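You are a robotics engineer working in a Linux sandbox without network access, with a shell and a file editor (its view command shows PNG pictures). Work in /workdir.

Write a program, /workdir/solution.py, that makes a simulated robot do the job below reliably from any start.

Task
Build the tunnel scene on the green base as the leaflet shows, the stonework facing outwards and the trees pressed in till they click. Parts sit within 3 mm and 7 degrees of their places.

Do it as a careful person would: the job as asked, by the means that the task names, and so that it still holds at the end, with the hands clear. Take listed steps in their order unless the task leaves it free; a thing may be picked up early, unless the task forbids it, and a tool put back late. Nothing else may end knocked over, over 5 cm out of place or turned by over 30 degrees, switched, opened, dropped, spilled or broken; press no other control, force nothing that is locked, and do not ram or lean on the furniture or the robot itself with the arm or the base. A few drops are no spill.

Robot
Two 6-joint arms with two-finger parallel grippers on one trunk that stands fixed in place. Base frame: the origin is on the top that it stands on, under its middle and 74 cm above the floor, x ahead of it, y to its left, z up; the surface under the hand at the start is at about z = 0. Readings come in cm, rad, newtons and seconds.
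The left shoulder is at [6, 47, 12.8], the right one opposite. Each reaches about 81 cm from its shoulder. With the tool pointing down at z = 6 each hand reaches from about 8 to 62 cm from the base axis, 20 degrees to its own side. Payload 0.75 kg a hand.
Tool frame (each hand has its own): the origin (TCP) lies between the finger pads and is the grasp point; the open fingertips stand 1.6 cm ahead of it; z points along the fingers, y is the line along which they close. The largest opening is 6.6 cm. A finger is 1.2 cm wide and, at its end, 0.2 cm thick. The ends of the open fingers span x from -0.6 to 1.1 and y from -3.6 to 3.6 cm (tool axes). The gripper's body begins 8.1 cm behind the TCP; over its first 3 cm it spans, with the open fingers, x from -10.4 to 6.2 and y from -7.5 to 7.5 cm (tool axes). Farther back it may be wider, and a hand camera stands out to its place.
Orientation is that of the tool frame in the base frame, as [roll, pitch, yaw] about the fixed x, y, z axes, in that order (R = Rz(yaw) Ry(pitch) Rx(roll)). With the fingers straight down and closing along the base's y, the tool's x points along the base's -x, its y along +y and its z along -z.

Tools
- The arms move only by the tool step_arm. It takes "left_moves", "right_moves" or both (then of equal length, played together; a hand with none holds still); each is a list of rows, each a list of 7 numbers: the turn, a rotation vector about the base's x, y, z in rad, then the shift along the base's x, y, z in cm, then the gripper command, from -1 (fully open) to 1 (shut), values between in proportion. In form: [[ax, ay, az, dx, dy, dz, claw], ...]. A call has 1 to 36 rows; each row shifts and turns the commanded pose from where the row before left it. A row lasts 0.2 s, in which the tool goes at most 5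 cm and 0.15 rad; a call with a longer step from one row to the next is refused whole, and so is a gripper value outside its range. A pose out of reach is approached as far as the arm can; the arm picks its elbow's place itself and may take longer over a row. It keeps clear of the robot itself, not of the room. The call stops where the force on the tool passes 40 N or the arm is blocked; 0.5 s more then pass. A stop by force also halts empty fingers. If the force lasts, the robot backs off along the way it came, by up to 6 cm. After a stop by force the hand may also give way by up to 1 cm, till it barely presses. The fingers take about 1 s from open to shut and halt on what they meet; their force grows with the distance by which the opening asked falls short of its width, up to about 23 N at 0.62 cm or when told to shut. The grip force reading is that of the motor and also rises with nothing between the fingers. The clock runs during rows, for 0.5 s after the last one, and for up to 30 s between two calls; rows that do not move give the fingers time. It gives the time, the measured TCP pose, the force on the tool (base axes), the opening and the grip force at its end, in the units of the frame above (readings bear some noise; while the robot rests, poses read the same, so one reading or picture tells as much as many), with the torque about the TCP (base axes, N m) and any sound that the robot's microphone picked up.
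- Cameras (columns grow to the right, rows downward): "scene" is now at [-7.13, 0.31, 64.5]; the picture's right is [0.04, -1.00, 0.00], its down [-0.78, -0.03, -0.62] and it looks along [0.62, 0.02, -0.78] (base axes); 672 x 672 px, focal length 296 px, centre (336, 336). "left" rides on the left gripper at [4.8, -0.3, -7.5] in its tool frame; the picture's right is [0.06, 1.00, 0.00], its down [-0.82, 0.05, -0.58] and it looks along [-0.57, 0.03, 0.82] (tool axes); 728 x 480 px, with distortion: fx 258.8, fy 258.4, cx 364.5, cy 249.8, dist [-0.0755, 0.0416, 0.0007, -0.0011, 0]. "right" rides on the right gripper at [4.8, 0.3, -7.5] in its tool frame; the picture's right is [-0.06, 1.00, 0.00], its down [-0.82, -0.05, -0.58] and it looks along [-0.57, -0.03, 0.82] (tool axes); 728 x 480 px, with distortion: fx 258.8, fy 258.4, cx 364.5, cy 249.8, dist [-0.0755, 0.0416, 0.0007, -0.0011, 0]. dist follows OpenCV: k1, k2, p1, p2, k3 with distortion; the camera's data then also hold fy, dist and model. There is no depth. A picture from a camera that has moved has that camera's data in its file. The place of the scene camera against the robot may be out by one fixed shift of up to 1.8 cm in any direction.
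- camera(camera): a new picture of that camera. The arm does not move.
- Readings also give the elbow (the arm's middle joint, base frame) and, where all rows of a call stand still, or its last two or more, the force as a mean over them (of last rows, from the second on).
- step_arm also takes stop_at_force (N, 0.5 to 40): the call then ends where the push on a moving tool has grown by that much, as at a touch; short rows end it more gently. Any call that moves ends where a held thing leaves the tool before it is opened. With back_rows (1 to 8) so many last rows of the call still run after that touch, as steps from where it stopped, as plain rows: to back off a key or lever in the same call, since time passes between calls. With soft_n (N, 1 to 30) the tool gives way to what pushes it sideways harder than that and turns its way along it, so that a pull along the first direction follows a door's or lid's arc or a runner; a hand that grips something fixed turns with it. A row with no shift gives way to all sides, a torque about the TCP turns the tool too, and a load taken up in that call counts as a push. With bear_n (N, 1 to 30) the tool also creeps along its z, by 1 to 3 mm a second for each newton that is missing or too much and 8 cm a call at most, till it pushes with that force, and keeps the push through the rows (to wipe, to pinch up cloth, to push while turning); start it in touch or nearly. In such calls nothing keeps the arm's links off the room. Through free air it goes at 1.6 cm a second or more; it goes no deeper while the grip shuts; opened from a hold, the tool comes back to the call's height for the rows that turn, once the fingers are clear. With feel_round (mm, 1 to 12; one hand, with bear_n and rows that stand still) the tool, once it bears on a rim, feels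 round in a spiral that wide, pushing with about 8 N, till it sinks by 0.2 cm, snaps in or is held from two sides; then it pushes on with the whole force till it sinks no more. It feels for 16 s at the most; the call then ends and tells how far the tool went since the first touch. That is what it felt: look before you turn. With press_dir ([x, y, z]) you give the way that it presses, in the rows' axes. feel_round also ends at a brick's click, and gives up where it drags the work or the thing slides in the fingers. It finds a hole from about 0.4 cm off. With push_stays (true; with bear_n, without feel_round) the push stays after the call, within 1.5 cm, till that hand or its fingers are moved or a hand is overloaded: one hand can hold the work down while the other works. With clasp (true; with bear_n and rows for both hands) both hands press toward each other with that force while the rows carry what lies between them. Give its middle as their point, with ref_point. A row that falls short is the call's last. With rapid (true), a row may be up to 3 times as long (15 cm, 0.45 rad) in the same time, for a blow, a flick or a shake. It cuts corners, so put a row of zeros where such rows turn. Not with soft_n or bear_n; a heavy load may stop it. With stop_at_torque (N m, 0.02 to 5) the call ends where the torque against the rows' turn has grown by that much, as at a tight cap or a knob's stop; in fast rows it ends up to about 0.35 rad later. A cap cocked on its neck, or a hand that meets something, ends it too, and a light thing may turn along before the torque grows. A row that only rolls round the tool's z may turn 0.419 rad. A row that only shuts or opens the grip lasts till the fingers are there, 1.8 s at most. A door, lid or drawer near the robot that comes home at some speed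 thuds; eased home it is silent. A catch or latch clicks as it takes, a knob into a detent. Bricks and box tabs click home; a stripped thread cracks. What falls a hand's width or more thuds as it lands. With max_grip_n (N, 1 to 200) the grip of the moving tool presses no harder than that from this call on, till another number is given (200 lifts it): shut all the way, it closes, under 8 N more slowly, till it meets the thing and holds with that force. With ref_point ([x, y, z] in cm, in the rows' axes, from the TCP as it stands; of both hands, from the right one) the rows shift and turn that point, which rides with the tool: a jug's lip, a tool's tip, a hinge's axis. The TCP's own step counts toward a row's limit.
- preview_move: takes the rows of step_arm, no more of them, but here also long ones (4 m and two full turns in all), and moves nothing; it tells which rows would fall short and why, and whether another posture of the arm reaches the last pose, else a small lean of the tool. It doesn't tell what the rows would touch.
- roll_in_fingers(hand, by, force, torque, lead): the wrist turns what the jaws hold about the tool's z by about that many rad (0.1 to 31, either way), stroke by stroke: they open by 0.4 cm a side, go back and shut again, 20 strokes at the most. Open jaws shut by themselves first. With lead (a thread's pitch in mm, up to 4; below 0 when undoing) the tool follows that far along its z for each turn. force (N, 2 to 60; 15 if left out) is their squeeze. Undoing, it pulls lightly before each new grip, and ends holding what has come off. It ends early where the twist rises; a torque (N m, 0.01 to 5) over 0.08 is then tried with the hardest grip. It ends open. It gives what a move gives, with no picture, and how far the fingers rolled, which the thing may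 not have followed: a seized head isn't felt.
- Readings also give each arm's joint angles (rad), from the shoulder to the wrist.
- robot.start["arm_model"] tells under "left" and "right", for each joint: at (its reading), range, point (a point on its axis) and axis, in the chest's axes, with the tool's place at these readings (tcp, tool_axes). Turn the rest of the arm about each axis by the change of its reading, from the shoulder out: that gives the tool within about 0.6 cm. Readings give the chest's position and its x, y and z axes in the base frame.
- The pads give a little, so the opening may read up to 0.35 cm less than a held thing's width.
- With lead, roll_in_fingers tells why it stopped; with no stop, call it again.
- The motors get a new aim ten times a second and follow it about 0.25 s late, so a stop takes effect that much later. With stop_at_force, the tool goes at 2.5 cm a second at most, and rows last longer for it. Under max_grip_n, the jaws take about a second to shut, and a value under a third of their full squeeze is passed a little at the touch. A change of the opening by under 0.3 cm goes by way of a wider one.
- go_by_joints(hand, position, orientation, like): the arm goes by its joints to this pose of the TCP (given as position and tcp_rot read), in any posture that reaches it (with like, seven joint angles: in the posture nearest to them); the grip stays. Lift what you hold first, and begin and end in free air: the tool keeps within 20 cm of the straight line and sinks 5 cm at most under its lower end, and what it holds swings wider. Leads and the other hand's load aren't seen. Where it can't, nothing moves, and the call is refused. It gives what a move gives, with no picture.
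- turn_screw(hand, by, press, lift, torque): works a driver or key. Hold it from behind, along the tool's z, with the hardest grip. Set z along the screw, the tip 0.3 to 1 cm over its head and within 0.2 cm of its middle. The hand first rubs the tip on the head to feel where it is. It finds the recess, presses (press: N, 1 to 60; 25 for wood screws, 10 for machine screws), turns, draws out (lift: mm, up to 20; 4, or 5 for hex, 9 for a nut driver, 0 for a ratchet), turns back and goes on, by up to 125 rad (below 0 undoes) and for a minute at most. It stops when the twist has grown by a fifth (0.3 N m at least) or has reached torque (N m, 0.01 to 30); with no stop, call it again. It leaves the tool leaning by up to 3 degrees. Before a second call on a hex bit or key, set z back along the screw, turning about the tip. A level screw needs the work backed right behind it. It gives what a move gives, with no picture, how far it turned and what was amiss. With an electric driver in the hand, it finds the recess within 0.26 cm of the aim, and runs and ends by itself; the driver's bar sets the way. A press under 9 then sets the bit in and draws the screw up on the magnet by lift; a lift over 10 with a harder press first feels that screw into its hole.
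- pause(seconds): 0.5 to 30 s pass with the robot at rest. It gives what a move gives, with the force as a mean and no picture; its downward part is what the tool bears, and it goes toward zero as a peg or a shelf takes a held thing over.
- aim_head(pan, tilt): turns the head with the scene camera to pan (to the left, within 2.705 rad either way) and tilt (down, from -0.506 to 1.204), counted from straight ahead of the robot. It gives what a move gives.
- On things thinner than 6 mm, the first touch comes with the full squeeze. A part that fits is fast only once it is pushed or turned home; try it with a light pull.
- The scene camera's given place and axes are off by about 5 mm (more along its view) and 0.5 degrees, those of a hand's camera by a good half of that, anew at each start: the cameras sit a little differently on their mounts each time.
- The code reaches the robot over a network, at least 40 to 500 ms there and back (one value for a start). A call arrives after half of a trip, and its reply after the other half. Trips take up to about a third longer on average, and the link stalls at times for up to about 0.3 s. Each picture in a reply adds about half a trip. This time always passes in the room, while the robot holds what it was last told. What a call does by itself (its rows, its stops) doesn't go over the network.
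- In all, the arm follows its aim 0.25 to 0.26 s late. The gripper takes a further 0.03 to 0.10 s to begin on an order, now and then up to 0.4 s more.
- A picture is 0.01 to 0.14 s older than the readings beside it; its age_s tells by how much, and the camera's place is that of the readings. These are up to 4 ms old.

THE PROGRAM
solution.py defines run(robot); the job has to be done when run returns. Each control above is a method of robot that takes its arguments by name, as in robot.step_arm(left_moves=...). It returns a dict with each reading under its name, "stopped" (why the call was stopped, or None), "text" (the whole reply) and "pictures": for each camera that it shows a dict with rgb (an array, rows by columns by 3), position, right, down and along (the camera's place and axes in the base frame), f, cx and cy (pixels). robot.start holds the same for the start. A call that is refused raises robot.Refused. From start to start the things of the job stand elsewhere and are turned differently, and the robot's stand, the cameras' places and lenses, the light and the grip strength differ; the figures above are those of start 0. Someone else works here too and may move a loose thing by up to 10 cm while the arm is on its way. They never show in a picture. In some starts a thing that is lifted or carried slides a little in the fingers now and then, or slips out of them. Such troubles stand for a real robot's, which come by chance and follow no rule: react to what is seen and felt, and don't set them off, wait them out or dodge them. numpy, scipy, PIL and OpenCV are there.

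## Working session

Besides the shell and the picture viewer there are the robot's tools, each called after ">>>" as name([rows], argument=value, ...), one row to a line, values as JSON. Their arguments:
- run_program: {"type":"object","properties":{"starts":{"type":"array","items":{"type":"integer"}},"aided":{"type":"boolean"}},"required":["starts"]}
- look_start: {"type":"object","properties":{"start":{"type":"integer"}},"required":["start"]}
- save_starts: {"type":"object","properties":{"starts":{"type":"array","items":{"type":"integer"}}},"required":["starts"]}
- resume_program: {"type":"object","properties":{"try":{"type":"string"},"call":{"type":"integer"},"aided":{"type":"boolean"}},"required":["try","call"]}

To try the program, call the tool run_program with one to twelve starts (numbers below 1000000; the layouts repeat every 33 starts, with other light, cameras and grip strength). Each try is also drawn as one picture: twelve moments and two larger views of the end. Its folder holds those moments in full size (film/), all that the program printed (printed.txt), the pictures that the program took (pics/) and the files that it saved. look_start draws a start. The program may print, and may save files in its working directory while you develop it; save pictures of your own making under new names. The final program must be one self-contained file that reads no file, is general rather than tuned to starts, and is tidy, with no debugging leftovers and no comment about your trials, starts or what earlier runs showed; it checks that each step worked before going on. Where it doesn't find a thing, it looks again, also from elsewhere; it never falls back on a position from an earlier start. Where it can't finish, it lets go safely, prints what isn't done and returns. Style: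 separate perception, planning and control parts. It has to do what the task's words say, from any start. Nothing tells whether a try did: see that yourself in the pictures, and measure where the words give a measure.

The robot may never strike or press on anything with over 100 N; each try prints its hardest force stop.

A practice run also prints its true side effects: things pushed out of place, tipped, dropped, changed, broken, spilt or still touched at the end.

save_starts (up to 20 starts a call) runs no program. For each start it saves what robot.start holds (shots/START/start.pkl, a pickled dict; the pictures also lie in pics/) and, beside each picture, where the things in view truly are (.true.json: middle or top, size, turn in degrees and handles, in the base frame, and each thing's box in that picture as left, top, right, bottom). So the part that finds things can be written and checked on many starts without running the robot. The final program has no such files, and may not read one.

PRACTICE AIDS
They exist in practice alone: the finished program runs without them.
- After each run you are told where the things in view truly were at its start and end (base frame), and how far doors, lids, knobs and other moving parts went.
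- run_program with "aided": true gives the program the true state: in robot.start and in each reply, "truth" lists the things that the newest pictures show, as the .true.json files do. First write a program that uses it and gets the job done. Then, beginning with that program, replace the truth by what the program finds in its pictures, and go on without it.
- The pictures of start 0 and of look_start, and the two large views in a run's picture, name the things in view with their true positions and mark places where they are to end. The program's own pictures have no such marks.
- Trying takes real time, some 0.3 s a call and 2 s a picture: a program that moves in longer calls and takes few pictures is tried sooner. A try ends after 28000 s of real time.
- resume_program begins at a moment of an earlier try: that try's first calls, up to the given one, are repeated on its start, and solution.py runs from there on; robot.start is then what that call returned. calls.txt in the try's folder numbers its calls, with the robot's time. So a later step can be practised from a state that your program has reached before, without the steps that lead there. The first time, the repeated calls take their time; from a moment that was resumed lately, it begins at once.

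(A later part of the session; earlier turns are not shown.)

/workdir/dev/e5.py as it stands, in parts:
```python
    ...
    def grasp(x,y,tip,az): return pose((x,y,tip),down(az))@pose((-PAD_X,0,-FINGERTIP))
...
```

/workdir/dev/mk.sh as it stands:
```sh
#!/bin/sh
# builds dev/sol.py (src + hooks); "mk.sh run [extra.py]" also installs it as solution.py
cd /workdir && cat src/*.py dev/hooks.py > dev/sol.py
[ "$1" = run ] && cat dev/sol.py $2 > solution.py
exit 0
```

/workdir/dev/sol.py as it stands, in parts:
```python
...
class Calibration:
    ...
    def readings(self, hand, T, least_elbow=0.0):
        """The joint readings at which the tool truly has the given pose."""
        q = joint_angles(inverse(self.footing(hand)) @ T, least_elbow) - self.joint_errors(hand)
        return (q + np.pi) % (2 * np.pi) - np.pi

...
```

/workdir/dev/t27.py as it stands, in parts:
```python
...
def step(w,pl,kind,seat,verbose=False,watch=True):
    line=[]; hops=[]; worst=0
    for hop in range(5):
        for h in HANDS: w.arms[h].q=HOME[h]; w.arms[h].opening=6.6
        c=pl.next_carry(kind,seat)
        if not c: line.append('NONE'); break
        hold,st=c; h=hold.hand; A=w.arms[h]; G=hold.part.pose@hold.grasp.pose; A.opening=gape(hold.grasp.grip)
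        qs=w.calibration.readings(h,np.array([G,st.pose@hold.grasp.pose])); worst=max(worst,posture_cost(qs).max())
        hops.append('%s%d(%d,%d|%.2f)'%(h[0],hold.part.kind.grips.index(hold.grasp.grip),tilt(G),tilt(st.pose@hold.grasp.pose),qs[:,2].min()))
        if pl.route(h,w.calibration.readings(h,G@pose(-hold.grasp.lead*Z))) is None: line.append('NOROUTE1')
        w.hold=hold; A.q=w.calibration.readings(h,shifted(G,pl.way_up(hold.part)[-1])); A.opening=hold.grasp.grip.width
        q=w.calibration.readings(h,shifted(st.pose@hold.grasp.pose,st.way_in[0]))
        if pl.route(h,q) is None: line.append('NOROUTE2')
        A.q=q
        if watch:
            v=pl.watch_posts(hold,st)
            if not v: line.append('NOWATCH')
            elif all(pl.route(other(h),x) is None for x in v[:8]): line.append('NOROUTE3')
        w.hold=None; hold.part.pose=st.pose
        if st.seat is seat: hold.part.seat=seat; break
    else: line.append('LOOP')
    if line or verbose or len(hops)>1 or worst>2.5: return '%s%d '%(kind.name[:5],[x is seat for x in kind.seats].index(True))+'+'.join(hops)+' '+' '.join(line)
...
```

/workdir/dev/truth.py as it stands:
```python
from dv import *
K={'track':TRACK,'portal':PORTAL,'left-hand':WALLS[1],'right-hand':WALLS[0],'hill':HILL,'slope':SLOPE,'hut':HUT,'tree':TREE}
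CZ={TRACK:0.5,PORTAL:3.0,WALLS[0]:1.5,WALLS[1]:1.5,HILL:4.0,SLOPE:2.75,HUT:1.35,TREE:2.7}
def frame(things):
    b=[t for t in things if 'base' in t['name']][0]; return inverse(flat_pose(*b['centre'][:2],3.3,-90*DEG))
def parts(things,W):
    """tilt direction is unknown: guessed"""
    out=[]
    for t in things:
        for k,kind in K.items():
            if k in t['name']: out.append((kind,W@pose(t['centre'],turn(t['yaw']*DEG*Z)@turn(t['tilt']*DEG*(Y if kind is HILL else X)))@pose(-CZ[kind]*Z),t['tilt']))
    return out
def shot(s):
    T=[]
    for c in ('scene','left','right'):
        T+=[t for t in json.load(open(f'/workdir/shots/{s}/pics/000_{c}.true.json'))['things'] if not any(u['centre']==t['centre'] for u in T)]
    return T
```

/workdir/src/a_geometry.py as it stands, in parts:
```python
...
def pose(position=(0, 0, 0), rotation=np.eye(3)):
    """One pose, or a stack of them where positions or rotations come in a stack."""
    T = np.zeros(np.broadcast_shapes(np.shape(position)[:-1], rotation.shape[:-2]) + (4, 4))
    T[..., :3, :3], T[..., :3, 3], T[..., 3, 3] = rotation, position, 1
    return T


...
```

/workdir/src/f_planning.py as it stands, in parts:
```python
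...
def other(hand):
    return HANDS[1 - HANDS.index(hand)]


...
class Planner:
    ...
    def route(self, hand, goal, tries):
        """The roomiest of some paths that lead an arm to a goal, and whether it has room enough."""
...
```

```bash
cd /workdir; cat src/h_job.py
```

```text
# ======================================================================================
# Control: the job
# ======================================================================================

class Scout:
    """Takes the pictures that keep the belief about the world true."""

    SWEEP = [(0, 8, 0), (0, -12, 0)] + [(x * side, y, -2) for x, y in ((22, 8), (20, -14), (42, 10), (18, -32), (45, -10))
                                        for side in SIDES]

    def __init__(self, link, pilot):
        self.link, self.pilot, self.planner, self.world = link, pilot, pilot.planner, pilot.world
        self.eyes, self.calibrated, self.sought = Eyes(self.world), False, set()

    def look(self, camera):
        return self.eyes.place(self.link.picture(camera))

    def look_around(self, hand, place, count, distances=(16, 26), side=np.zeros(3)):
        """Pictures of a place from so many different directions, by choice on a given side of it."""
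        pictures = []

        def dislike(toward):
            seen = sum(np.maximum(toward @ unit(picture.eye - place), 0) ** 4 for picture in pictures)
            return 8 * (toward[..., 2] - 0.72) ** 2 + 4 * seen - 5 * toward @ side

        for _ in range(count):
            if self.pilot.travel(hand, (q for q, _ in self.planner.viewpoints(hand, place, distances, dislike))):
                pictures.append(self.look(hand))
        return pictures

    def visit(self, place, count, distances=(16, 26), side=np.zeros(3)):
        """Pictures of a place by the nearer hand, or by the other if that one finds no way."""
        for hand in sorted(HANDS, key=lambda hand: length(place - self.world.calibration.footing(hand)[:3, 3])):
            self.pilot.go_home(other(hand))
            if pictures := self.look_around(hand, place, count, distances, side):
                return pictures
        return []

    def calibrate(self):
        self.world.leaflet = spot_leaflet(self.look("scene"))
        for hand, side in zip(HANDS, SIDES):
            self.look_around(hand, -4 * side * X, 2, (22, 28))
            self.look_around(hand, -4 * side * X, 3, (16, 24))
            self.pilot.go_home(hand)
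        self.calibrated = True

    def take_stock(self, needed):
        """Checks that the loose parts are still there, and looks for missing ones.

        The whole table is searched if the needed kind is missing, or anything that hasn't been sought before.
        """
        world = self.world
        for hand in HANDS:
            self.pilot.go_home(hand)
        overview = self.look("scene")
        for part in world.loose_parts():
            if self.eyes.has_vanished(part, overview):
                world.lose(part)
        world.uncharted = True
        try:
            self._follow_up(overview, overview)
            for place in np.array(world.leads + self.SWEEP, float):
                if needed in world.missing() or set(world.missing()) - self.sought:
                    for picture in self.visit(place, 1, (26, 34)):
                        self._follow_up(picture, overview)
            world.leads, self.sought = [], set(world.missing())
        finally:
            world.uncharted = False

    def inspect(self):
        """Measures the seated parts from both ends of the tunnel, and those that seem amiss from closer by."""
        world, base = self.world, self.world.calibration.base()
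        pictures = [picture for hand, side in zip(HANDS, SIDES) for picture in
                    self.look_around(hand, apply(base, (-4 * side, 0, 2)), 1, (18, 24), base[:3, :3] @ (-0.7 * side, -0.7, 0))]
        sightings = {part: self.eyes.measure(part, pictures) for part in world.parts if part.seat is not None}
        for part, sighting in sightings.items():
            if sighting and not (sighting.present and sits_at(part.kind, sighting.pose, world.pose_of(part))):
                world.unseat(part)
                self.examine(part)

    def examine(self, part):
        """Measures a loose part on the base anew, from the side that faces away from the hill."""
        place = apply(part.pose, part.kind.shape.middle)
        side = unit((place - self.world.calibration.base()[:3, 3]) * (3, 1, 0))
        sighting = self.eyes.measure(part, self.visit(place, 2, (14, 24), side))
        if sighting and sighting.present:
            part.pose = sighting.pose
        elif sighting:
            self.world.lose(part)

    def _follow_up(self, picture, overview):
        """Looks closely at each place at which a picture hints at a missing part."""
        world, visited = self.world, []
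        while world.missing() and len(visited) < 8 + len(world.parts):
            spots = [spot for spot in strange_spots(picture, world.solids(), world.missing())
                     if all(length(spot - seen) > 3 for seen in visited)]
            if not spots:
                break
            visited.append(spots[0])
            self.eyes.discover(self.visit(spots[0], 2) + [overview], spots[0])


class Builder:
    """Carries one part from where it is to a station."""

    def __init__(self, link, scout):
        self.link, self.scout, self.pilot, self.planner = link, scout, scout.pilot, scout.planner
        self.world, self.eyes, self.arms = scout.world, scout.eyes, link.arms
        self.station = self.planned_base = None

    def pick_up(self, hold):
        hand, part, grasp, arm = hold.hand, hold.part, hold.grasp, self.arms[hold.hand]
        back, pad = pose(-grasp.lead * Z), (PAD_X, 0, FINGERTIP)
        self.pilot.go_home(other(hand))
        arm.set_grip(gape(grasp.grip))
        self.pilot.travel_to(hand, part.pose @ grasp.pose @ back)
        planned = part.pose
        self._measure_at_rest(part, [hand])
        if displacement(part.kind, part.pose, planned) > 0.6:
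            raise Setback(f"the {part.kind.name} has shifted")
        goal = self.planner.off_the_ground(part.pose @ grasp.pose, gape(grasp.grip))
        self.pilot.trim(hand, goal @ back @ pose(0.6 * Z), pad, height_slack=0.3)
        self.pilot.glide(hand, goal, touching=True)
        self.pilot.trim(hand, goal, pad)
        with suppress(Setback):
            arm.set_grip(0)
        if not fits(grasp.grip, arm.opening):
            self.let_go(hold)
            self.world.lose(part)
            raise Setback(f"the fingers didn't close on the {part.kind.name} as they should")
        miss = gap(inverse(part.pose @ grasp.pose) @ self.world.tool(hand), ORIGIN)
        hold.grasp = replace(grasp, pose=grasp.pose @ nudged(ORIGIN, miss * (1, 0, 1, 0, 1, 0)))
        self.world.hold = hold
        self.pilot.glide(hand, *shifted(self.world.tool(hand), self.planner.way_up(part)), touching=True)

    def let_go(self, hold):
        """Opens the fingers a crack, so that the part settles between them, then wider, and draws them back."""
        self.pilot.relax(hold.hand)
        hold.part.pose, self.world.hold = self.world.pose_of(hold.part), None
        self.arms[hold.hand].set_grip(self.arms[hold.hand].opening + 0.4)
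        self.arms[hold.hand].set_grip(gape(hold.grasp.grip))
        self.pilot.glide(hold.hand, self.world.tool(hold.hand) @ pose(-hold.grasp.lead * Z))

    def note_loss(self):
        """Counts the held part as missing if the fingers have shut past it."""
        hold = self.world.hold
        if hold and not fits(hold.grasp.grip, self.arms[hold.hand].opening):
            self.arms[hold.hand].set_grip(0)
            if self.arms[hold.hand].opening < SHUT:
                self.world.lose(hold.part)

    def check_hold(self):
        """Measures how the part lies in the fingers; gives how far that is from the former belief."""
        hold = self.world.hold
        if self.arms[hold.hand].opening < SHUT:
            raise Setback(f"the {hold.part.kind.name} has left the fingers")
        believed, sighting = self.world.pose_of(hold.part), self.eyes.measure(hold.part, [*map(self.scout.look, HANDS)])
        if not (sighting and sighting.present):
            raise Setback(f"the {hold.part.kind.name} can't be made out in the hand")
        hold.grasp = replace(hold.grasp, pose=inverse(sighting.pose) @ self.world.tool(hold.hand))
        return displacement(hold.part.kind, sighting.pose, believed)

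    def put_down(self, station):
        """Takes the held part to a station, lets go of it there and measures where it has come to rest."""
        hold, self.station, self.planned_base = self.world.hold, station, self.world.calibration.base()
        self.pilot.go_home(other(hold.hand))
        self.pilot.travel_to(hold.hand, self._tool_at(station.way_in[0]))
        self.pilot.travel(other(hold.hand), self.planner.watch_posts(hold, station))
        if self.check_hold() > 0.8:
            raise Setback(f"the {hold.part.kind.name} has slipped in the fingers")
        if displacement(hold.part.kind, self._target(), station.pose) > 1:
            raise Setback("the base has been moved")
        above = self.world.tool(hold.hand)
        try:
            self._insert(hold)
        except Setback:
            self.pilot.glide(hold.hand, shifted(self.world.tool(hold.hand), TAB * Z), above, touching=True)
            raise
        self.let_go(hold)
        self.world.calibration.loosen_base(0.03)
        self._measure_at_rest(hold.part, HANDS)

    def abandon(self):
        """Lowers the held part by touch, at a free place if there is a way to one, and lets go."""
        hold, carry = self.world.hold, self.planner.carry_aside(self.world.hold.part)
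        self.pilot.go_home(other(hold.hand))
        if carry:
            over = shifted(carry[1].pose, 3 * Z) @ hold.grasp.pose
            self.pilot.travel(hold.hand, [self.world.calibration.readings(hold.hand, over)])
        tool, corners = self.world.tool(hold.hand), apply(self.world.pose_of(hold.part), hold.part.kind.shape.corners)
        self.pilot.lower(hold.hand, tool, shifted(tool, (TABLE_TOP - corners[:, 2].min()) * Z))
        self.let_go(hold)
        self.world.lose(hold.part)

    def straighten(self, part, upright):
        """Pushes a leaning portal upright with the tips of the shut fingers."""
        push = self.planner.righting_push(part, upright)
        if not push:
            raise Setback(f"there is no room to push the {part.kind.name} upright")
        hand, (above, beside, end) = push
        self.pilot.go_home(other(hand))
        self.arms[hand].set_grip(0)
        self.pilot.travel_to(hand, above)
        self.scout.look(hand)
        self.pilot.trim(hand, beside, (PAD_X, 0, FINGERTIP), height_slack=0.3)
        self.pilot.glide(hand, end, touching=True, pace=CREEP)
        part.pose = upright
        self.pilot.glide(hand, beside, above)
        self.pilot.go_home(hand)
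        self.scout.examine(part)

    def _target(self):
        """The pose of the present station; one on the base goes along when that is pushed."""
        shift = ORIGIN if self.station.seat is None else self.world.calibration.base() @ inverse(self.planned_base)
        return shift @ self.station.pose

    def _tool_at(self, offset):
        return shifted(self._target(), offset) @ self.world.hold.grasp.pose

    def _foot(self):
        """The held part's origin in the tool frame."""
        return inverse(self.world.hold.grasp.pose)[:3, 3]

    def _insert(self, hold):
        """Lines a part up over each narrow place of its way in, lowers it through and presses it home.

        If the fingertips would meet the ground first, it is only lined up just above its place.
        """
        hand, kind, pilot, way_in = hold.hand, hold.part.kind, self.pilot, self.station.way_in
        pilot.trim(hand, self._tool_at(way_in[0]), self._foot(), height_slack=0.5)
        for above, gate in zip(way_in, way_in[1:]):
            arc, joints = pilot.shoulder_arc(hand, self._foot())
            hover = gate - CHAMFER * Z + (pilot.HOVER + CHAMFER) * arc
            if pilot.lower(hand, self._tool_at(above), self._tool_at(hover)) > 0.35 or self.check_hold() > 0.4:
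                raise Setback(f"the {kind.name} has met something on its way in")
            pilot.trim(hand, self._tool_at(hover), self._foot(), height_slack=0.2)
            depth = min(0.55, gate[2] - self._least_height())
            self.arms[hand].follow([self.arms[hand].q - (pilot.HOVER + depth) * joints], SLOW / 2, touching=True)
        if self._least_height() > 0.02:
            pilot.trim(hand, self._tool_at(self._least_height() * Z), self._foot(), height_slack=0.09)
        elif kind.clicks and self.station.seat is not None:
            self._press_till_click(hold)
        else:
            self._press_home(hold)

    def _least_height(self):
        """How high above its station the held part is when the fingertips come close to the ground."""
        tool = self._tool_at(0)
        return gap(self.planner.off_the_ground(tool, gape(self.world.hold.grasp.grip)), tool)[2]

    def _sink(self, hand):
        """Presses the held part lightly into its station, wiggling it where it sticks in the funnel."""
        height, stuck, stalls = gap(self.world.tool(hand), self._tool_at(0))[2], False, 0
        while stalls < 3:
            self.pilot.press(hand, self._tool_at(0), self._foot(), 3.5, radius=0.25 * stuck)
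            self.world.calibration.loosen_base(0.1 * stuck)
            before, height = height, gap(self.world.tool(hand), self._tool_at(0))[2]
            if height < 0.1 or not self.station.way_in[-1][2] or self.world.has_clicked(self.station.seat):
                return
            stuck = before - height < 0.12
            stalls += stuck

    def _press_home(self, hold):
        kind = hold.part.kind
        slack = 0.4 if self.station.seat is None else kind.depth / 2 + 0.03
        for _ in range(2):
            self._sink(hold.hand)
            self.check_hold()
            now, target = self.world.pose_of(hold.part), self._target()
            rise = (apply(now, kind.shape.corners) - apply(target, kind.shape.corners))[:, 2].max()
            if rise < slack and displacement(kind, now, target) < 0.55:
                return
            if displacement(kind, now, target) > 0.9:
                break
        raise Setback(f"the {kind.name} hasn't gone in")

    def _press_till_click(self, hold):
        self._sink(hold.hand)
        for force in (7, 12, 18):
            if not self.world.has_clicked(self.station.seat) and self.check_hold() < 0.4:
                if displacement(hold.part.kind, self.world.pose_of(hold.part), self._target()) < 0.5:
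                    self.pilot.press(hold.hand, self._tool_at(0), self._foot(), force)
                    self.pilot.relax(hold.hand)
        if not self.world.has_clicked(self.station.seat):
            raise Setback(f"the {hold.part.kind.name} hasn't clicked")

    def _measure_at_rest(self, part, cameras):
        sighting = self.eyes.measure(part, [*map(self.scout.look, cameras)])
        if not (sighting and sighting.present):
            self.world.lose(part)
            raise Setback(f"the {part.kind.name} is not where it should be")
        part.pose = sighting.pose


def find_stand(link):
    """The rough pose of the robot in the world, or None if the base is nowhere to be seen."""
    for hand, arm in link.arms.items():
        with suppress(Setback):
            arm.follow([HOME[hand]], FAST)
    for pan, tilt in ((0, 1.0), (0.4, 0.9), (-0.4, 0.9)):
        link.robot.aim_head(pan=pan, tilt=tilt)
        base, likeness = spot_base(link.picture("scene"), flat_pose(34, 0, -TABLE_TOP, -90 * DEG), 22, 30 * DEG)
        if likeness > 0.35:
            return inverse(base)
    return None


class Job:
    """Works through the leaflet's steps. After each action or setback it decides afresh from what it knows."""

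    ACTIONS_PER_STEP = 24
    SETBACKS_PER_HOLD = 5

    def __init__(self, link, stand):
        self.world = World(Calibration(stand), link.arms)
        self.planner = Planner(self.world)
        self.pilot = Pilot(self.world, self.planner)
        self.scout = Scout(link, self.pilot)
        self.builder = Builder(link, self.scout)
        self.inspected, self.setbacks = True, Counter()
        link.listener = self.world.note_sound

    def run(self):
        world, actions = self.world, Counter()
        while (world.open_steps() or not self.inspected) and max(actions.values(), default=0) < self.ACTIONS_PER_STEP:
            actions[len(world.open_steps())] += 1
            self._attempt(self._advance)
        for _ in range(3):
            self._attempt(self._withdraw)
        for kind, seat in world.open_steps():
            print(f"Not done: the {kind.name} at ({seat[0, 3]:.1f}, {seat[1, 3]:.1f}) cm from the middle of the base")

    def _attempt(self, action):
        try:
            action()
        except Setback as setback:
            print("Setback:", setback)
            self.setbacks[self.world.hold] += 1
            self.world.calibration.loosen_base(0.1)

    def _advance(self):
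        world = self.world
        self.builder.note_loss()
        kind, seat = (world.open_steps() or [(None, None)])[0]
        if not self.scout.calibrated:
            self.scout.calibrate()
        elif world.hold and self.setbacks[world.hold] >= self.SETBACKS_PER_HOLD:
            self.builder.abandon()
        elif world.hold:
            self._carry(kind, seat)
        elif not self.inspected and (kind is None or seat is kind.seats[0]):
            self.scout.inspect()
            self._note_seated()
            self.inspected = True
        else:
            self._fill(kind, seat)

    def _fill(self, kind, seat):
        upright = self.world.calibration.base() @ seat
        leaning = [part for part in self.world.loose_parts(kind) if leans_at(kind, part.pose, upright)]
        if leaning:
            self.builder.straighten(leaning[0], upright)
            self._note_seated()
        else:
            self.scout.take_stock(kind)
            if not self._note_seated():
                self._carry(kind, seat)

    def _carry(self, kind, seat):
        carry = self.planner.next_carry(kind, seat)
        if not carry:
            for part in self.world.loose_parts(kind) * (not self.world.hold):
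                self.world.lose(part)
            self.planner.failures.clear()
            raise Setback(f"no way is found to bring a {kind.name} to its seat")
        hold, station = carry
        place = hold.part.pose
        try:
            if not self.world.hold:
                self.builder.pick_up(hold)
            place = station.pose
            self.builder.put_down(station)
        except Setback:
            self.planner.failures.append((hold.hand, place @ hold.grasp.pose))
            raise
        if station.seat is seat and not self._note_seated():
            self.scout.examine(hold.part)
            self._note_seated()

    def _note_seated(self):
        """Ticks off the next steps for which a part has been seen in the seat; tells whether there were any."""
        world, ticked = self.world, False
        for kind, seat in world.open_steps():
            parts = [part for part in world.loose_parts(kind) if sits_at(kind, part.pose, world.calibration.base() @ seat)]
            if not parts or kind.clicks and not world.has_clicked(seat):
                break
            parts[0].seat, self.inspected, ticked = seat, False, True
        return ticked

    def _withdraw(self):
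        self.builder.note_loss()
        if self.world.hold:
            self.builder.abandon()
        for hand in HANDS:
            self.pilot.go_home(hand)


def run(robot):
    link = Link(robot)
    stand = find_stand(link)
    if stand is None:
        print("Not done: the base is nowhere to be seen, so nothing is built.")
    else:
        Job(link, stand).run()
```

```bash
cd /workdir/dev; python - <<'E'
s=open('t27.py').read()
s=s.replace("if pl.route(h,w.calibration.readings(h,G@pose(-hold.grasp.lead*Z))) is None:","if not pl.route(h,w.calibration.readings(h,G@pose(-hold.grasp.lead*Z)),50)[1]:")
s=s.replace("if pl.route(h,q) is None:","if not pl.route(h,q,50)[1]:")
s=s.replace("pl.route(other(h),x) is None","not pl.route(other(h),x,7)[1]")
open('t27.py','w').write(s)
E
cat hooks.py; ./mk.sh; (timeout 550 ./py t27.py "range(0,33,2)" > /tmp/p_a.txt 2>&1 & timeout 550 ./py t27.py "range(1,33,2)" > /tmp/p_b.txt 2>&1; wait); cat /tmp/p_a.txt /tmp/p_b.txt | cut -c1-330
```

```text
# ---------------------------------------------------------------- development hooks (never in the final file)
import pickle, time, traceback, resource
np.set_printoptions(precision=2, suppress=True, linewidth=200)
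KINDS = [TRACK, PORTAL, *WALLS, HILL, SLOPE, HUT, TREE]
SHAPES = [k.shape for k in KINDS] + [BASE, BOARD, TABLE, LEAFLET, FINGERS[1], FINGERS[-1], PALM, UPPER_ARM_SHAPE, FOREARM_SHAPE, FOOT, MAST, CABLES, *ROOM_WALLS]
class D: log = []; n = 0; world = None; link = None; trace = None; cap = 1900
def pack(solids): return [(SHAPES.index(s), T) for s, T in solids]
def note(tag, **k): D.log.append(dict(tag=tag, t=D.link.readings["t"] if D.link else 0, **k))
def say(*a): print("%5.0f" % D.link.readings["t"], *a, file=D.trace, flush=True)
def wrap(owner, name, after=None, before=None):
    old = getattr(owner, name) if owner else globals()[name]
    def new(*a, **k):
        if before: before(*a, **k)
        r = old(*a, **k)
        if after: after(r, *a, **k)
        return r
    setattr(owner, name, new) if owner else globals().__setitem__(name, new)
def sd(s): return s and {k: getattr(s, k) for k in ("pose", "agreement", "support", "spill", "pattern", "extent", "area", "present")}
def st(s): return "none" if not s else "agr %.2f sup %.2f spill %.2f pat %.2f ext %d" % (s.agreement, s.support, s.spill, s.pattern, s.extent)
def snapshot():
    w = D.world; c = w.calibration
    return dict(stand=c.stand, state=c.state.copy(), leaflet=w.leaflet, uncharted=w.uncharted, q={h: w.arms[h].q for h in HANDS}, opening={h: w.arms[h].opening for h in HANDS},
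                parts=[(KINDS.index(p.kind), w.pose_of(p), None if p.seat is None else [x is p.seat for x in p.kind.seats].index(True)) for p in w.parts],
                hold=w.hold and (w.hold.hand, w.parts.index(w.hold.part), w.hold.part.kind.grips.index(w.hold.grasp.grip), w.hold.grasp.pose, w.hold.grasp.lead))
class Spy:
    def __init__(self, robot): self.robot, self.start, self.Refused, self.calls = robot, robot.start, robot.Refused, 0
    def __getattr__(self, name):
        def call(**k):
            r = getattr(self.robot, name)(**k); self.calls += 1
            d = {a: b for a, b in r.items() if a not in ("pictures", "text") and (a != "truth" or name == "camera")}; D.text = r["text"]
            if name == "camera": D.n += 1; d["pic"] = {a: b for a, b in r["pictures"][k["camera"]].items() if a != "rgb"}
            note("call", name=name, args=k, reply=d, n=D.n, call=self.calls)
            if r.get("stopped") or r.get("heard"): say("   !!", r.get("heard"), r.get("stopped"))
            return r
        return call
def install():
    wrap(Link, "__init__", lambda r, s, robot: setattr(D, "link", s))
    wrap(World, "__init__", lambda r, s, *a: setattr(D, "world", s))
    wrap(Link, "picture", lambda p, *a: setattr(p, "n", D.n))
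    def obs(f, s, p, shape, *a, **k): p.__dict__.setdefault("fits", []).append(({BASE: "base", BOARD: "board", JAWS: "jaws"}[shape], round(float(f.agreement), 2), int(f.extent)))
    wrap(Calibration, "observe", obs)
    def placed(p, *a): note("placed", n=p.n, name=p.name, pose=p.pose, white=p.white, robot=pack(p.robot_solids), fits=p.fits, world=snapshot()); say("      pic", p.n, p.name, p.eye, p.fits)
    wrap(Eyes, "place", placed)
    def measured(s, eyes, part, pictures):
        e = D.world.pose_of(part); note("measure", part=D.world.parts.index(part), pics=[p.n for p in pictures], world=snapshot(), result=sd(s))
        say("   measure", part.kind.name, [p.n for p in pictures], st(s), s and gap(s.pose, e) * np.repeat([1, 57.3], 3))
    wrap(Eyes, "measure", measured)
    wrap(Eyes, "discover", None, lambda eyes, pictures, centre: (note("discover", pics=[p.n for p in pictures], centre=centre, world=snapshot()), say("discover", centre, [p.n for p in pictures])))
    wrap(None, "find_part", lambda s, kind, *a: s and say("   found", kind.name, s.pose[:3, 3], rotvec(s.pose[:3, :3]) * 57.3, st(s)))
    wrap(Eyes, "has_vanished", lambda r, eyes, part, p: r and say("VANISHED", part.kind.name, part.pose[:3, 3]))
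    def carried(c, pl, kind, seat):
        note("plan", world=snapshot(), kind=KINDS.index(kind))
        say("plan", kind.name, seat[:2, 3], c and (c[0].hand, c[0].part.kind.grips.index(c[0].grasp.grip), "from", c[0].part.pose[:3, 3], "to", c[1].pose[:3, 3], "tilt %.0f" % (np.arccos(-(c[1].pose @ c[0].grasp.pose)[2, 2].clip(-1, 1)) * 57.3), "call", D.link.robot.calls))
    wrap(Planner, "next_carry", carried)
    def trimmed(r, s, hand, goal, point, **k):
        miss = gap(goal @ pose(point), D.world.tool(hand) @ pose(point)); note("trim", miss=miss, moves=D.link.robot.calls - D.c0); say("      trim", D.link.robot.calls - D.c0, miss * np.repeat([1, 57.3], 3))
    wrap(Pilot, "trim", trimmed, lambda *a, **k: setattr(D, "c0", D.link.robot.calls))
    wrap(Pilot, "lower", lambda r, s, hand, a, b, **k: say("      lower", D.link.robot.calls - D.c0, gap(D.world.tool(hand), b)[:3], D.link.readings[hand + "_contact_force"]), lambda *a, **k: setattr(D, "c0", D.link.robot.calls))
    wrap(Arm, "follow", lambda r, s, path, pace, touching=False: note("follow", hand=s.hand, start=D.q0, goal=path[-1], end=s.q, touching=touching), lambda s, *a, **k: setattr(D, "q0", s.q))
    wrap(Arm, "set_grip", lambda r, s, o: say("      grip", s.hand, round(o, 2), s.opening))
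    wrap(Setback, "__init__", lambda r, s, *a: (say("SETBACK", *a, D.text[:300].replace("\n", " ") * ("hasn't got to" in a[0])), note("setback", text=a[0])))
    wrap(Pilot, "press", lambda r, s, hand, goal, point, force, radius=0: say("      " + ("wiggle" if radius else "press"), force, gap(D.world.tool(hand) @ pose(point), goal @ pose(point))[:3]))
    def cap(job):
        if D.link.readings["t"] > D.cap: job.ACTIONS_PER_STEP = 0
    wrap(Job, "_advance", None, cap)
    wrap(World, "lose", None, lambda s, part: say("LOSE", part.kind.name))
    wrap(Scout, "inspect", None, lambda s: say("inspect"))
    wrap(Scout, "examine", None, lambda s, part: say("EXAMINE", part.kind.name))
    wrap(Builder, "abandon", None, lambda s: say("ABANDON"))
    wrap(Builder, "straighten", None, lambda s, part, T: (say("STRAIGHTEN", part.kind.name, T[:3, 3], part.pose[:3, 2], "call", D.link.robot.calls), note("straighten", world=snapshot())))
import builtins
def print(*a, **k):
    if not a or not str(a[0]).startswith(("Setback:", "Not done: the")): builtins.print(*a, **k)
def verdict(robot):
    things = {}
    for cam in ("scene", "left", "right"):
        for t in robot.camera(camera=cam).get("truth", []): things[t["name"], tuple(t["centre"])] = t
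    if not things: return
    b = [t for t in things.values() if "base" in t["name"]][0]; W = inverse(flat_pose(*b["centre"][:2], b["centre"][2] + 1.1, b["yaw"] * DEG)); bad = []
    for kind, seat in STEPS:
        cz = dict(zip(KINDS, (0.5, 3.0, 1.5, 1.5, 4.0, 2.75, 1.35, 2.7)))[kind]; per = 360 / kind.symmetry
        c = [(length(apply(W, t["centre"]) - apply(seat, cz * Z)), t["tilt"], abs((t["yaw"] - b["yaw"] - np.arctan2(seat[1, 0], seat[0, 0]) / DEG + per / 2) % per - per / 2) * (kind is not TREE)) for t in things.values() if kind.name in t["name"]]
        d, tilt, yaw = min(c, default=(99, 0, 0))
        if d > 0.3 or tilt > 5 or yaw > 5: bad.append("%s %.2f t%d y%d" % (kind.name, d, tilt, yaw))
    print("VERDICT", bad[:3] or "OK", len(D.world.open_steps())); say("VERDICT", bad or "OK")
main = run
def run(robot):
    D.trace = open("trace.txt", "w"); install(); note("start", reply={a: b for a, b in robot.start.items() if a != "pictures"})
    try: spy = Spy(robot); main(spy); verdict(spy)
    except Exception: print(traceback.format_exc()[-450:])
    finally:
        pickle.dump(D.log, open("log.pkl", "wb"))
        print(len([e for e in D.log if e["tag"] == "setback"]), "setbacks t %.0f cpu %.0f mem %d pics %d" % (D.link.readings["t"], time.process_time(), resource.getrusage(0).ru_maxrss / 1024, D.n))
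0 [39. -0.] 15 41s right0 l4(45,44|1.31)+l0(0,0|1.91)+l0(0,0|1.91)+l0(0,0|1.91)+l0(0,0|1.91) LOOP; left-0 l0(0,0|1.90) NONE
2 [29.  4.] 15 9s 
4 [34. -0.] 15 14s right0 l0(7,7|1.02)+r1(0,0|0.84) 
6 [34.  4.] 15 15s tree2  NONE
8 [34. -0.] 15 14s right0 l0(7,7|1.02)+r1(0,0|0.84) 
10 [34.  4.] 15 14s hut0 r0(33,52|2.03)+r1(7,7|1.58) ; tree2  NONE
12 [34. 10.] 15 8s hill0 r0(7,7|1.21)+l0(0,0|1.36) 
14 [39. -0.] 15 36s right0 l4(45,44|1.31)+l0(0,0|1.91)+l0(0,0|1.91)+l0(0,0|1.91)+l0(0,0|1.91) LOOP; left-0 l0(0,0|1.90) NONE
16 [39. 10.] 15 10s hill0 r0(7,7|1.19)+l0(0,0|1.18) 
18 [29. -0.] 15 15s right0 l0(7,7|1.52)+r0(7,7|0.98) 
20 [40. 10.] 15 12s hill0 r0(7,7|1.14)+l0(0,0|1.16) 
22 [29.  4.] 15 14s 
24 [39. 10.] 15 12s hill0 r0(7,7|1.19)+l0(0,0|1.18) ; slope0 r0(0,0|1.26)+l0(7,7|0.97) 
26 [39.  4.] 15 26s right0 l4(45,44|1.38)+l0(0,0|2.00)+l0(0,0|2.00)+l0(0,0|2.00)+l0(0,0|2.00) NOWATCH LOOP; left-1 l4(44,45|1.59)+l0(7,7|1.21) ; slope0 r0(0,0|1.76)+l15(14,14|0.91) 
28 [34.  4.] 15 10s 
30 [29. -0.] 15 12s right0 l0(7,7|1.52)+r0(7,7|0.98) 
32 [34. -0.] 15 14s right0 l0(7,7|1.02)+r1(0,0|0.84) 
1 [29. -0.] 15 26s right0 l0(7,7|1.52)+r0(7,7|0.98) ; tree2 l0(15,15|2.11)+l0(29,59|1.45) 
3 [34. 10.] 15 8s 
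5 [29.  4.] 15 12s 
7 [34.  4.] 15 14s slope0 r0(0,0|1.58)+l0(7,7|0.94) 
9 [34.  4.] 15 13s slope0 r0(0,0|1.78)+l0(7,7|0.94) 
11 [39.  4.] 15 23s right0 l4(45,44|1.41)+l0(0,0|2.01)+l0(0,0|2.01)+l0(0,0|2.01)+l0(0,0|2.01) NOWATCH LOOP; left-1 l4(44,45|2.03)+l0(7,7|1.21) 
13 [29.  4.] 15 20s track1 r0(0,0|1.94)+r0(7,7|1.45) NOROUTE3; slope0 r0(0,0|1.63)+l0(7,7|1.17) ; tree2 l0(14,21|2.15)+l0(44,45|1.94) NOROUTE3
15 [34. -0.] 15 19s right0 l0(7,7|1.02)+r1(0,0|0.84) ; hill0 r8(37,52|1.41)+r0(44,45|2.15)+r0(14,14|1.08) ; tree2  NONE
17 [39. -0.] 15 31s right0 l4(45,44|1.29)+l0(0,0|1.91)+l0(0,0|1.91)+l0(0,0|1.91)+l0(0,0|1.91) LOOP; left-0 l0(0,0|1.90) NONE
19 [39. -0.] 15 43s right0 l4(45,44|1.31)+l0(0,0|1.91)+l0(0,0|1.91)+l0(0,0|1.91)+l0(0,0|1.91) LOOP; left-0 l0(0,0|1.90) NONE; hut0 r0(33,52|1.91)+r0(14,14|1.10) ; tree0 l0(0,0|2.01)+r0(37,37|0.91) 
21 [29. -0.] 15 13s right0 l0(7,7|1.52)+r0(7,7|0.98) 
23 [34. -0.] 15 13s right0 l0(7,7|1.02)+r1(0,0|0.84) 
25 [34. -0.] 15 38s right0 l0(7,7|1.02)+r1(0,0|0.84) ; tree0 l0(0,0|1.40)+r0(37,52|1.68) ; tree1 l0(21,0|1.88)+l0(37,52|1.66) ; tree2  NONE
27 [39. -0.] 15 40s right0 l4(45,44|1.31)+l0(0,0|1.91)+l0(0,0|1.91)+l0(0,0|1.91)+l0(0,0|1.91) LOOP; left-0 l0(0,0|1.90) NONE
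29 [29. -0.] 15 16s right0 l0(7,7|1.52)+r0(7,7|0.98) 
31 [39.  4.] 15 22s right0 l4(52,37|0.75)+l0(0,0|2.01)+l0(0,0|2.01)+l0(0,0|2.01)+l0(0,0|2.01) LOOP; left-1 l4(37,52|0.75)+l0(7,7|1.19) ; hill0 r0(0,0|1.37)+l0(14,14|1.12) ; slope0 r0(0,0|1.90)+l15(14,14|0.92) 
```

```bash
cd /workdir; sed -n 1,188p src/b_kit.py | cut -c1-190
```

```text
# ======================================================================================
# The kit, as the leaflet shows it
# ======================================================================================
# World frame: fixed to the work board, with its origin where the middle of the base's top
# belongs; x runs to the right, y to the back, z up. A seated part has z = 0 on the base's top.

WOOD, MAT, GRASS, STONE, TURF, LEAF, BARK, BRICK, SLATE, CREAM, ROBOT, MOTLEY = range(12)
TABLE_TOP, MAT_TOP, RACK_TOP, BATTEN_TOP = -3.3, -2.2, -1.0, -1.5
TAB, CHAMFER = 0.8, 0.25  # the depth of a slot, and of the funnel at its mouth
LEAN = 8 * DEG  # how far a portal can tip in its slot
BED_DEPTH, HUT_DEPTH = 0.3, 0.3
HUT_PLACE = (10.5, -6.2)
TREE_HOLES = ((12.0, 7.8), (-11.5, 7.5), (-10.5, -7.0))
SIDES = (1, -1)


def arch(material, outer, inner, axis, half):
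    """The convex pieces of an arch whose right half lies between two lines of points."""
    return [(material, prism(np.array([outer[k], outer[k + 1], inner[k + 1], inner[k]]) * (side, 1), axis, half))
            for side in SIDES for k in range(len(outer) - 1)]


def base_shape():
    cuts = [rectangle(0, 0, 14.9, 2.7), rectangle(*HUT_PLACE, 1.7, 1.3), rectangle(0, 0, 15.1, 11)[::-1]]
    cuts += [lathe([(0.43, 0)], hole) for hole in TREE_HOLES]
    for y in SIDES:
        cuts += [rectangle(0, 4.25 * y, 2.2, 0.6), rectangle(0, 7.7 * y, 2.2, 2.0)]
        for x in SIDES:
            cuts += [rectangle(3.4 * x, 4.0 * y, 0.425, 0.8), rectangle(3.4 * x, 7.58 * y, 0.425, 2.0)]
    return Shape([(WOOD, box(15.1, 11, (MAT_TOP, 0)))], [(GRASS, cut) for cut in cuts], spacing=0.4)


def board_shape():
    pieces = [(WOOD, box(33, (-18.6, 11.4), (TABLE_TOP, MAT_TOP))),
              (WOOD, box((-32.25, -17), (-16.1, 11), (MAT_TOP, RACK_TOP)))]
    pieces += [(WOOD, box(0.4, 2.5, (MAT_TOP, BATTEN_TOP)) + (x, -15.9, 0)) for x in (-4.5, 4.5, 19.5, 28.5)]
    return Shape(pieces, [(MAT, rectangle(0, -3.6, 33, 15, MAT_TOP)[::-1])], spacing=0.8)


def track_shape():
    sleepers = [(STONE, box(7.2, 0.82, (0.66, 0.78)) + (0, 1.27 * side, 0)) for side in SIDES]
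    return Shape([(STONE, box(7.25, 2.49, (0, 0.66)))] + sleepers, spacing=0.3)


def portal_shape():
    outer = [(4.65, 0), (4.65, 3.3), (4.65, 6.2), (2.2, 6.2), (0, 6.2)]
    inner = [(3.2, 0), (3.7, 3.3), (3.45, 4.15), (2.2, 4.95), (0, 5.25)]
    tabs = [(STONE, box(0.6, 0.22, (-TAB, 0)) + (4 * side, 0, 0)) for side in SIDES]
    return Shape(arch(STONE, outer, inner, 1, 0.3) + tabs + [(STONE, box(2.2, 0.3, (6.2, 6.8)))])


def wall_shape(high_end):
    pieces = [box((-2.8, -2.05), 0.3, (0, 1.1)), box(1.8, 0.22, (-TAB, 0)),
              prism([(-2.05, 0), (-2.05, 1.1), (2.25, 3.8), (2.8, 3.8), (2.8, 0)], 1, 0.3)]
    return Shape([(STONE, corners * (high_end, 1, 1)) for corners in pieces], spacing=0.2)


def hill_shape():
    outer = [(4.8, 0), (4.8, 4.8), (4.66, 6.0), (4.05, 7.16), (2.95, 8.05), (1.54, 8.6), (0, 8.77)]
    inner = [(3.88, 0), (3.88, 3.3), (3.56, 3.87), (3.07, 4.41), (2.27, 4.89), (1.21, 5.22), (0, 5.34)]
    tabs = [(TURF, box(2, 0.4, (-TAB, 0)) + (0, 4.25 * side, 0)) for side in SIDES]
    bushes = [(LEAF, lathe([(0.55, -0.05), (0.3, 0.28)], sides=6) @ turn(-0.2 * y * X).T + (x, y, z))
              for x, y, z in ((1.6, -3.6, 7.55), (-1.45, -2.8, 8.1), (0.2, -0.9, 8.67), (-1.2, 2.3, 8.3), (1.4, 3.3, 7.8))]
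    return Shape(arch(TURF, outer, inner, 0, 2.88) + tabs + bushes, spacing=0.3)


def slope_shape():
    wedge = prism([(-2.8, 0), (-2.8, 0.76), (1.49, 3.83), (2.8, 4.47), (2.8, 0)], 0, 2.88)
    rock = lathe([(0.67, 2.0), (1.29, 3.4), (1.36, 4.5), (1.0, 5.6), (0.47, 6.25)], sides=10) * (1, 0.8, 1)
    return Shape([(TURF, wedge), (TURF, box(2, 1.8, (-TAB, 0))), (STONE, rock - 0.2 * Y)])


def hut_shape():
    return Shape([(BRICK, box(1.5, 1.1, (0, 1.9))), (SLATE, prism([(-1.2, 1.9), (1.2, 1.9), (0, 2.7)], 0, 1.6)),
                  (BRICK, box((0.92, 1.3), (0.3, 0.68), (2.1, 3.1))),
                  (CREAM, box((-1.15, -0.4), (-1.12, -1.0), (0.05, 1.5)))], spacing=0.15)


def tree_shape():
    crown = [(0.4, 1.35), (0.93, 2.0), (1.25, 2.8), (1.33, 3.8), (1.24, 4.8), (0.92, 5.6), (0.3, 6.2)]
    return Shape([(BARK, lathe([(0.25, -TAB), (0.25, 1.5)], sides=10)), (LEAF, lathe(crown)),
                  (BARK, lathe([(0.67, -0.03), (0.66, 0.1), (0.26, 0.5)], sides=10))], spacing=0.15)


BASE, BOARD = base_shape(), board_shape()
TABLE = Shape([(WOOD, box(72, (-45, 33), (TABLE_TOP - 10, TABLE_TOP)))], spacing=100)
CABLES = Shape([(MOTLEY, box((-73, -59.5), (-40, 31), (TABLE_TOP, TABLE_TOP + 2)))], spacing=100)
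ROOM_WALLS = [Shape([(MOTLEY, box(x, y, (-10, 60)))], spacing=100)
              for x, y in (((-90, -73), 60), ((71.5, 90), 60), (90, (33, 50)))]
LEAFLET = Shape([(MOTLEY, prism([(14.9, TABLE_TOP), (35.8, 21.2), (45, TABLE_TOP)], 0, 23))], spacing=3)


@dataclass(eq=False)
class Grip:
    """A way to hold a part: the point between the pads, the line along which they close and the width there."""
    point: tuple
    axis: np.ndarray
    width: float
    cost: float = 0.0
    beyond: float = 0.25  # how far the fingertips reach past the point
    flat: bool = True  # whether the pads lie on flat faces, which holds the part square to them


@dataclass(eq=False)
class Kind:
    """One sort of part."""
    name: str
    shape: Shape
    seats: list  # its poses on the base, in the order in which they are filled
    depth: float  # how far it sinks into a seat
    way_in: list  # the offsets from a seat, in its own axes, through which it comes down to the seat's mouth
    grips: list
    rests: list  # those of its axes that may point up when it is put down on a flat place
    perches: list = ()  # its poses in the rack or on the battens
    symmetry: int = 1  # in how many turns about its z it is the same
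    pattern: tuple = None  # points on its patterned face, and the way through to the plain face
    clicks: bool = False


def track_kind():
    return Kind("track", track_shape(), [flat_pose(-7.45 * side, 0, -BED_DEPTH) for side in SIDES], BED_DEPTH,
                way_in=[(0, 0, 2.0), (0, 0, BED_DEPTH)],
                grips=[Grip((x, 0, 0.53), Y, 4.98, abs(x)) for x in (0, -1.5, 1.5)],
                rests=[Z], perches=[flat_pose(x, -15.9, BATTEN_TOP) for x in (0, 24)], symmetry=2,
                pattern=(grid(np.arange(-6.5, 6.6, 0.23), np.array([-1.6, -1.2, 1.2, 1.6]), 0.78), -0.78 * Z))


def portal_kind():
    places = [(0, 5.8, 0)] + [(x * side, z, cost) for side in SIDES for x, z, cost in ((1.4, 5.7, 1), (3.6, 5.2, 3))]
    face = [(x, -0.3, z) for x in np.arange(-4, 4.1, 0.25) for z in (5.55, 5.85)]
    face += [(4.15 * side, -0.3, z) for z in np.arange(1, 5.4, 0.2) for side in SIDES]
    return Kind("portal", portal_shape(), [flat_pose(3.4 * side, 0, 0, 90 * DEG * side) for side in SIDES], TAB,
                way_in=[(0, 0, 2.6), (0, 0, TAB)],
                grips=[Grip((x, 0, z), Y, 0.6, cost) for x, z, cost in places]
                + [Grip((4.15 * side, 0, 3.0), X, 1.0, 5, beyond=0.0, flat=False) for side in SIDES],
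                rests=[Y, -Y], perches=[flat_pose(-24.5, y, RACK_TOP, yaw) for y in (3.9, 8.9) for yaw in (0, np.pi)],
                pattern=(np.array(face), 0.6 * Y))


def wall_kind(name, high_end):
    places = (0.5, 1.4, 0), (-0.3, 1.2, 0.2), (-1.2, 0.95, 0.8), (1.5, 2.0, 0.8)
    face = [(x * high_end, -0.3, z) for x in np.arange(-1.6, 2.4, 0.25) for z in np.arange(0.5, 1.7 + 0.6 * x, 0.25)]
    return Kind(name, wall_shape(high_end),
                [flat_pose(-3.4 * high_end * side, 7.58 * side, 0, -90 * DEG * high_end * side) for side in SIDES], TAB,
                way_in=[(-0.9 * high_end, 0, 2.6), (-0.04 * high_end, 0, TAB)],
                grips=[Grip((x * high_end, 0, z), Y, 0.6, cost) for x, z, cost in places]
                + [Grip((0, 0, 0.7), X, 5.6, 5, beyond=0.0)],
                rests=[Y, -Y], pattern=(np.array(face), 0.6 * Y),
                perches=[flat_pose(x, y, RACK_TOP, yaw) for x, y, yaw in product((-28.5, -20.5), (-6.1, -1.1), (0, np.pi))])


def hill_kind():
    grips = [Grip((0, 0, 7.55), X, 5.76)]
    for side in SIDES:
        grips += [Grip((0, 1.5 * side, 7.55), X, 5.76, 1.5), Grip((0, 3.7 * side, 5.4), X, 5.76, 3),
                  Grip((1.6 * side, 0, 7.05), Z, 3.5, 5, flat=False)]
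        grips += [Grip((2.1 * side, y, 1.6), Y, 0.92, 5) for y in (-4.34, 4.34)]
    return Kind("hill", hill_shape(), [flat_pose(0, 0)], TAB, way_in=[(0, 0, 8.6), (0, 0, 6.2), (0, 0, TAB)],
                grips=grips, rests=[Z, X, -X, Y, -Y])


def slope_kind():
    rock = [Grip((0, -0.2, z), turn(yaw * Z) @ X, 2.3, cost + 0.5 * np.sin(yaw), beyond=0.5, flat=False)
            for z, cost in ((4.3, 0), (5.0, 1)) for yaw in np.arange(8) * np.pi / 8]
    return Kind("slope", slope_shape(), [flat_pose(0, 7.7, 0, np.pi), flat_pose(0, -7.7)], TAB,
                way_in=[(0, -1.0, 5.6), (0, -0.7, 3.7), (0, -0.04, TAB)],
                grips=rock + [Grip((0, 0.8, 1.8), X, 5.76, 1)], rests=[Z, X, -X, -Y])


def hut_kind():
    return Kind("hut", hut_shape(), [flat_pose(*HUT_PLACE, -HUT_DEPTH)], HUT_DEPTH,
                way_in=[(0, 0, 2.0), (0, 0, HUT_DEPTH)],
                grips=[Grip((0, 0, 1.2), X, 3.05), Grip((0, 0, 1.2), Y, 2.3, 1)], rests=[Z, X, -X, Y, -Y])


def tree_kind():
    return Kind("tree", tree_shape(), [flat_pose(*hole) for hole in TREE_HOLES], TAB, way_in=[(0, 0, 2.6), (0, 0, TAB)],
                grips=[Grip((0, 0, 3.8), X, 2.55, beyond=0.9, flat=False)], rests=[Y],
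                perches=[flat_pose(x, -14, RACK_TOP) for x in (-30, -24.5, -19)], symmetry=24, clicks=True)


TRACK, PORTAL, HILL, SLOPE, HUT, TREE = track_kind(), portal_kind(), hill_kind(), slope_kind(), hut_kind(), tree_kind()
WALLS = wall_kind("right-hand wall", -1), wall_kind("left-hand wall", 1)
PLATES = (PORTAL, *WALLS)
STEPS = [(kind, kind.seats[k]) for kinds in ((TRACK,), (PORTAL,), WALLS, (HILL,), (SLOPE,), (HUT,), (TREE,))
         for k in range(len(kinds[0].seats)) for kind in kinds]
```

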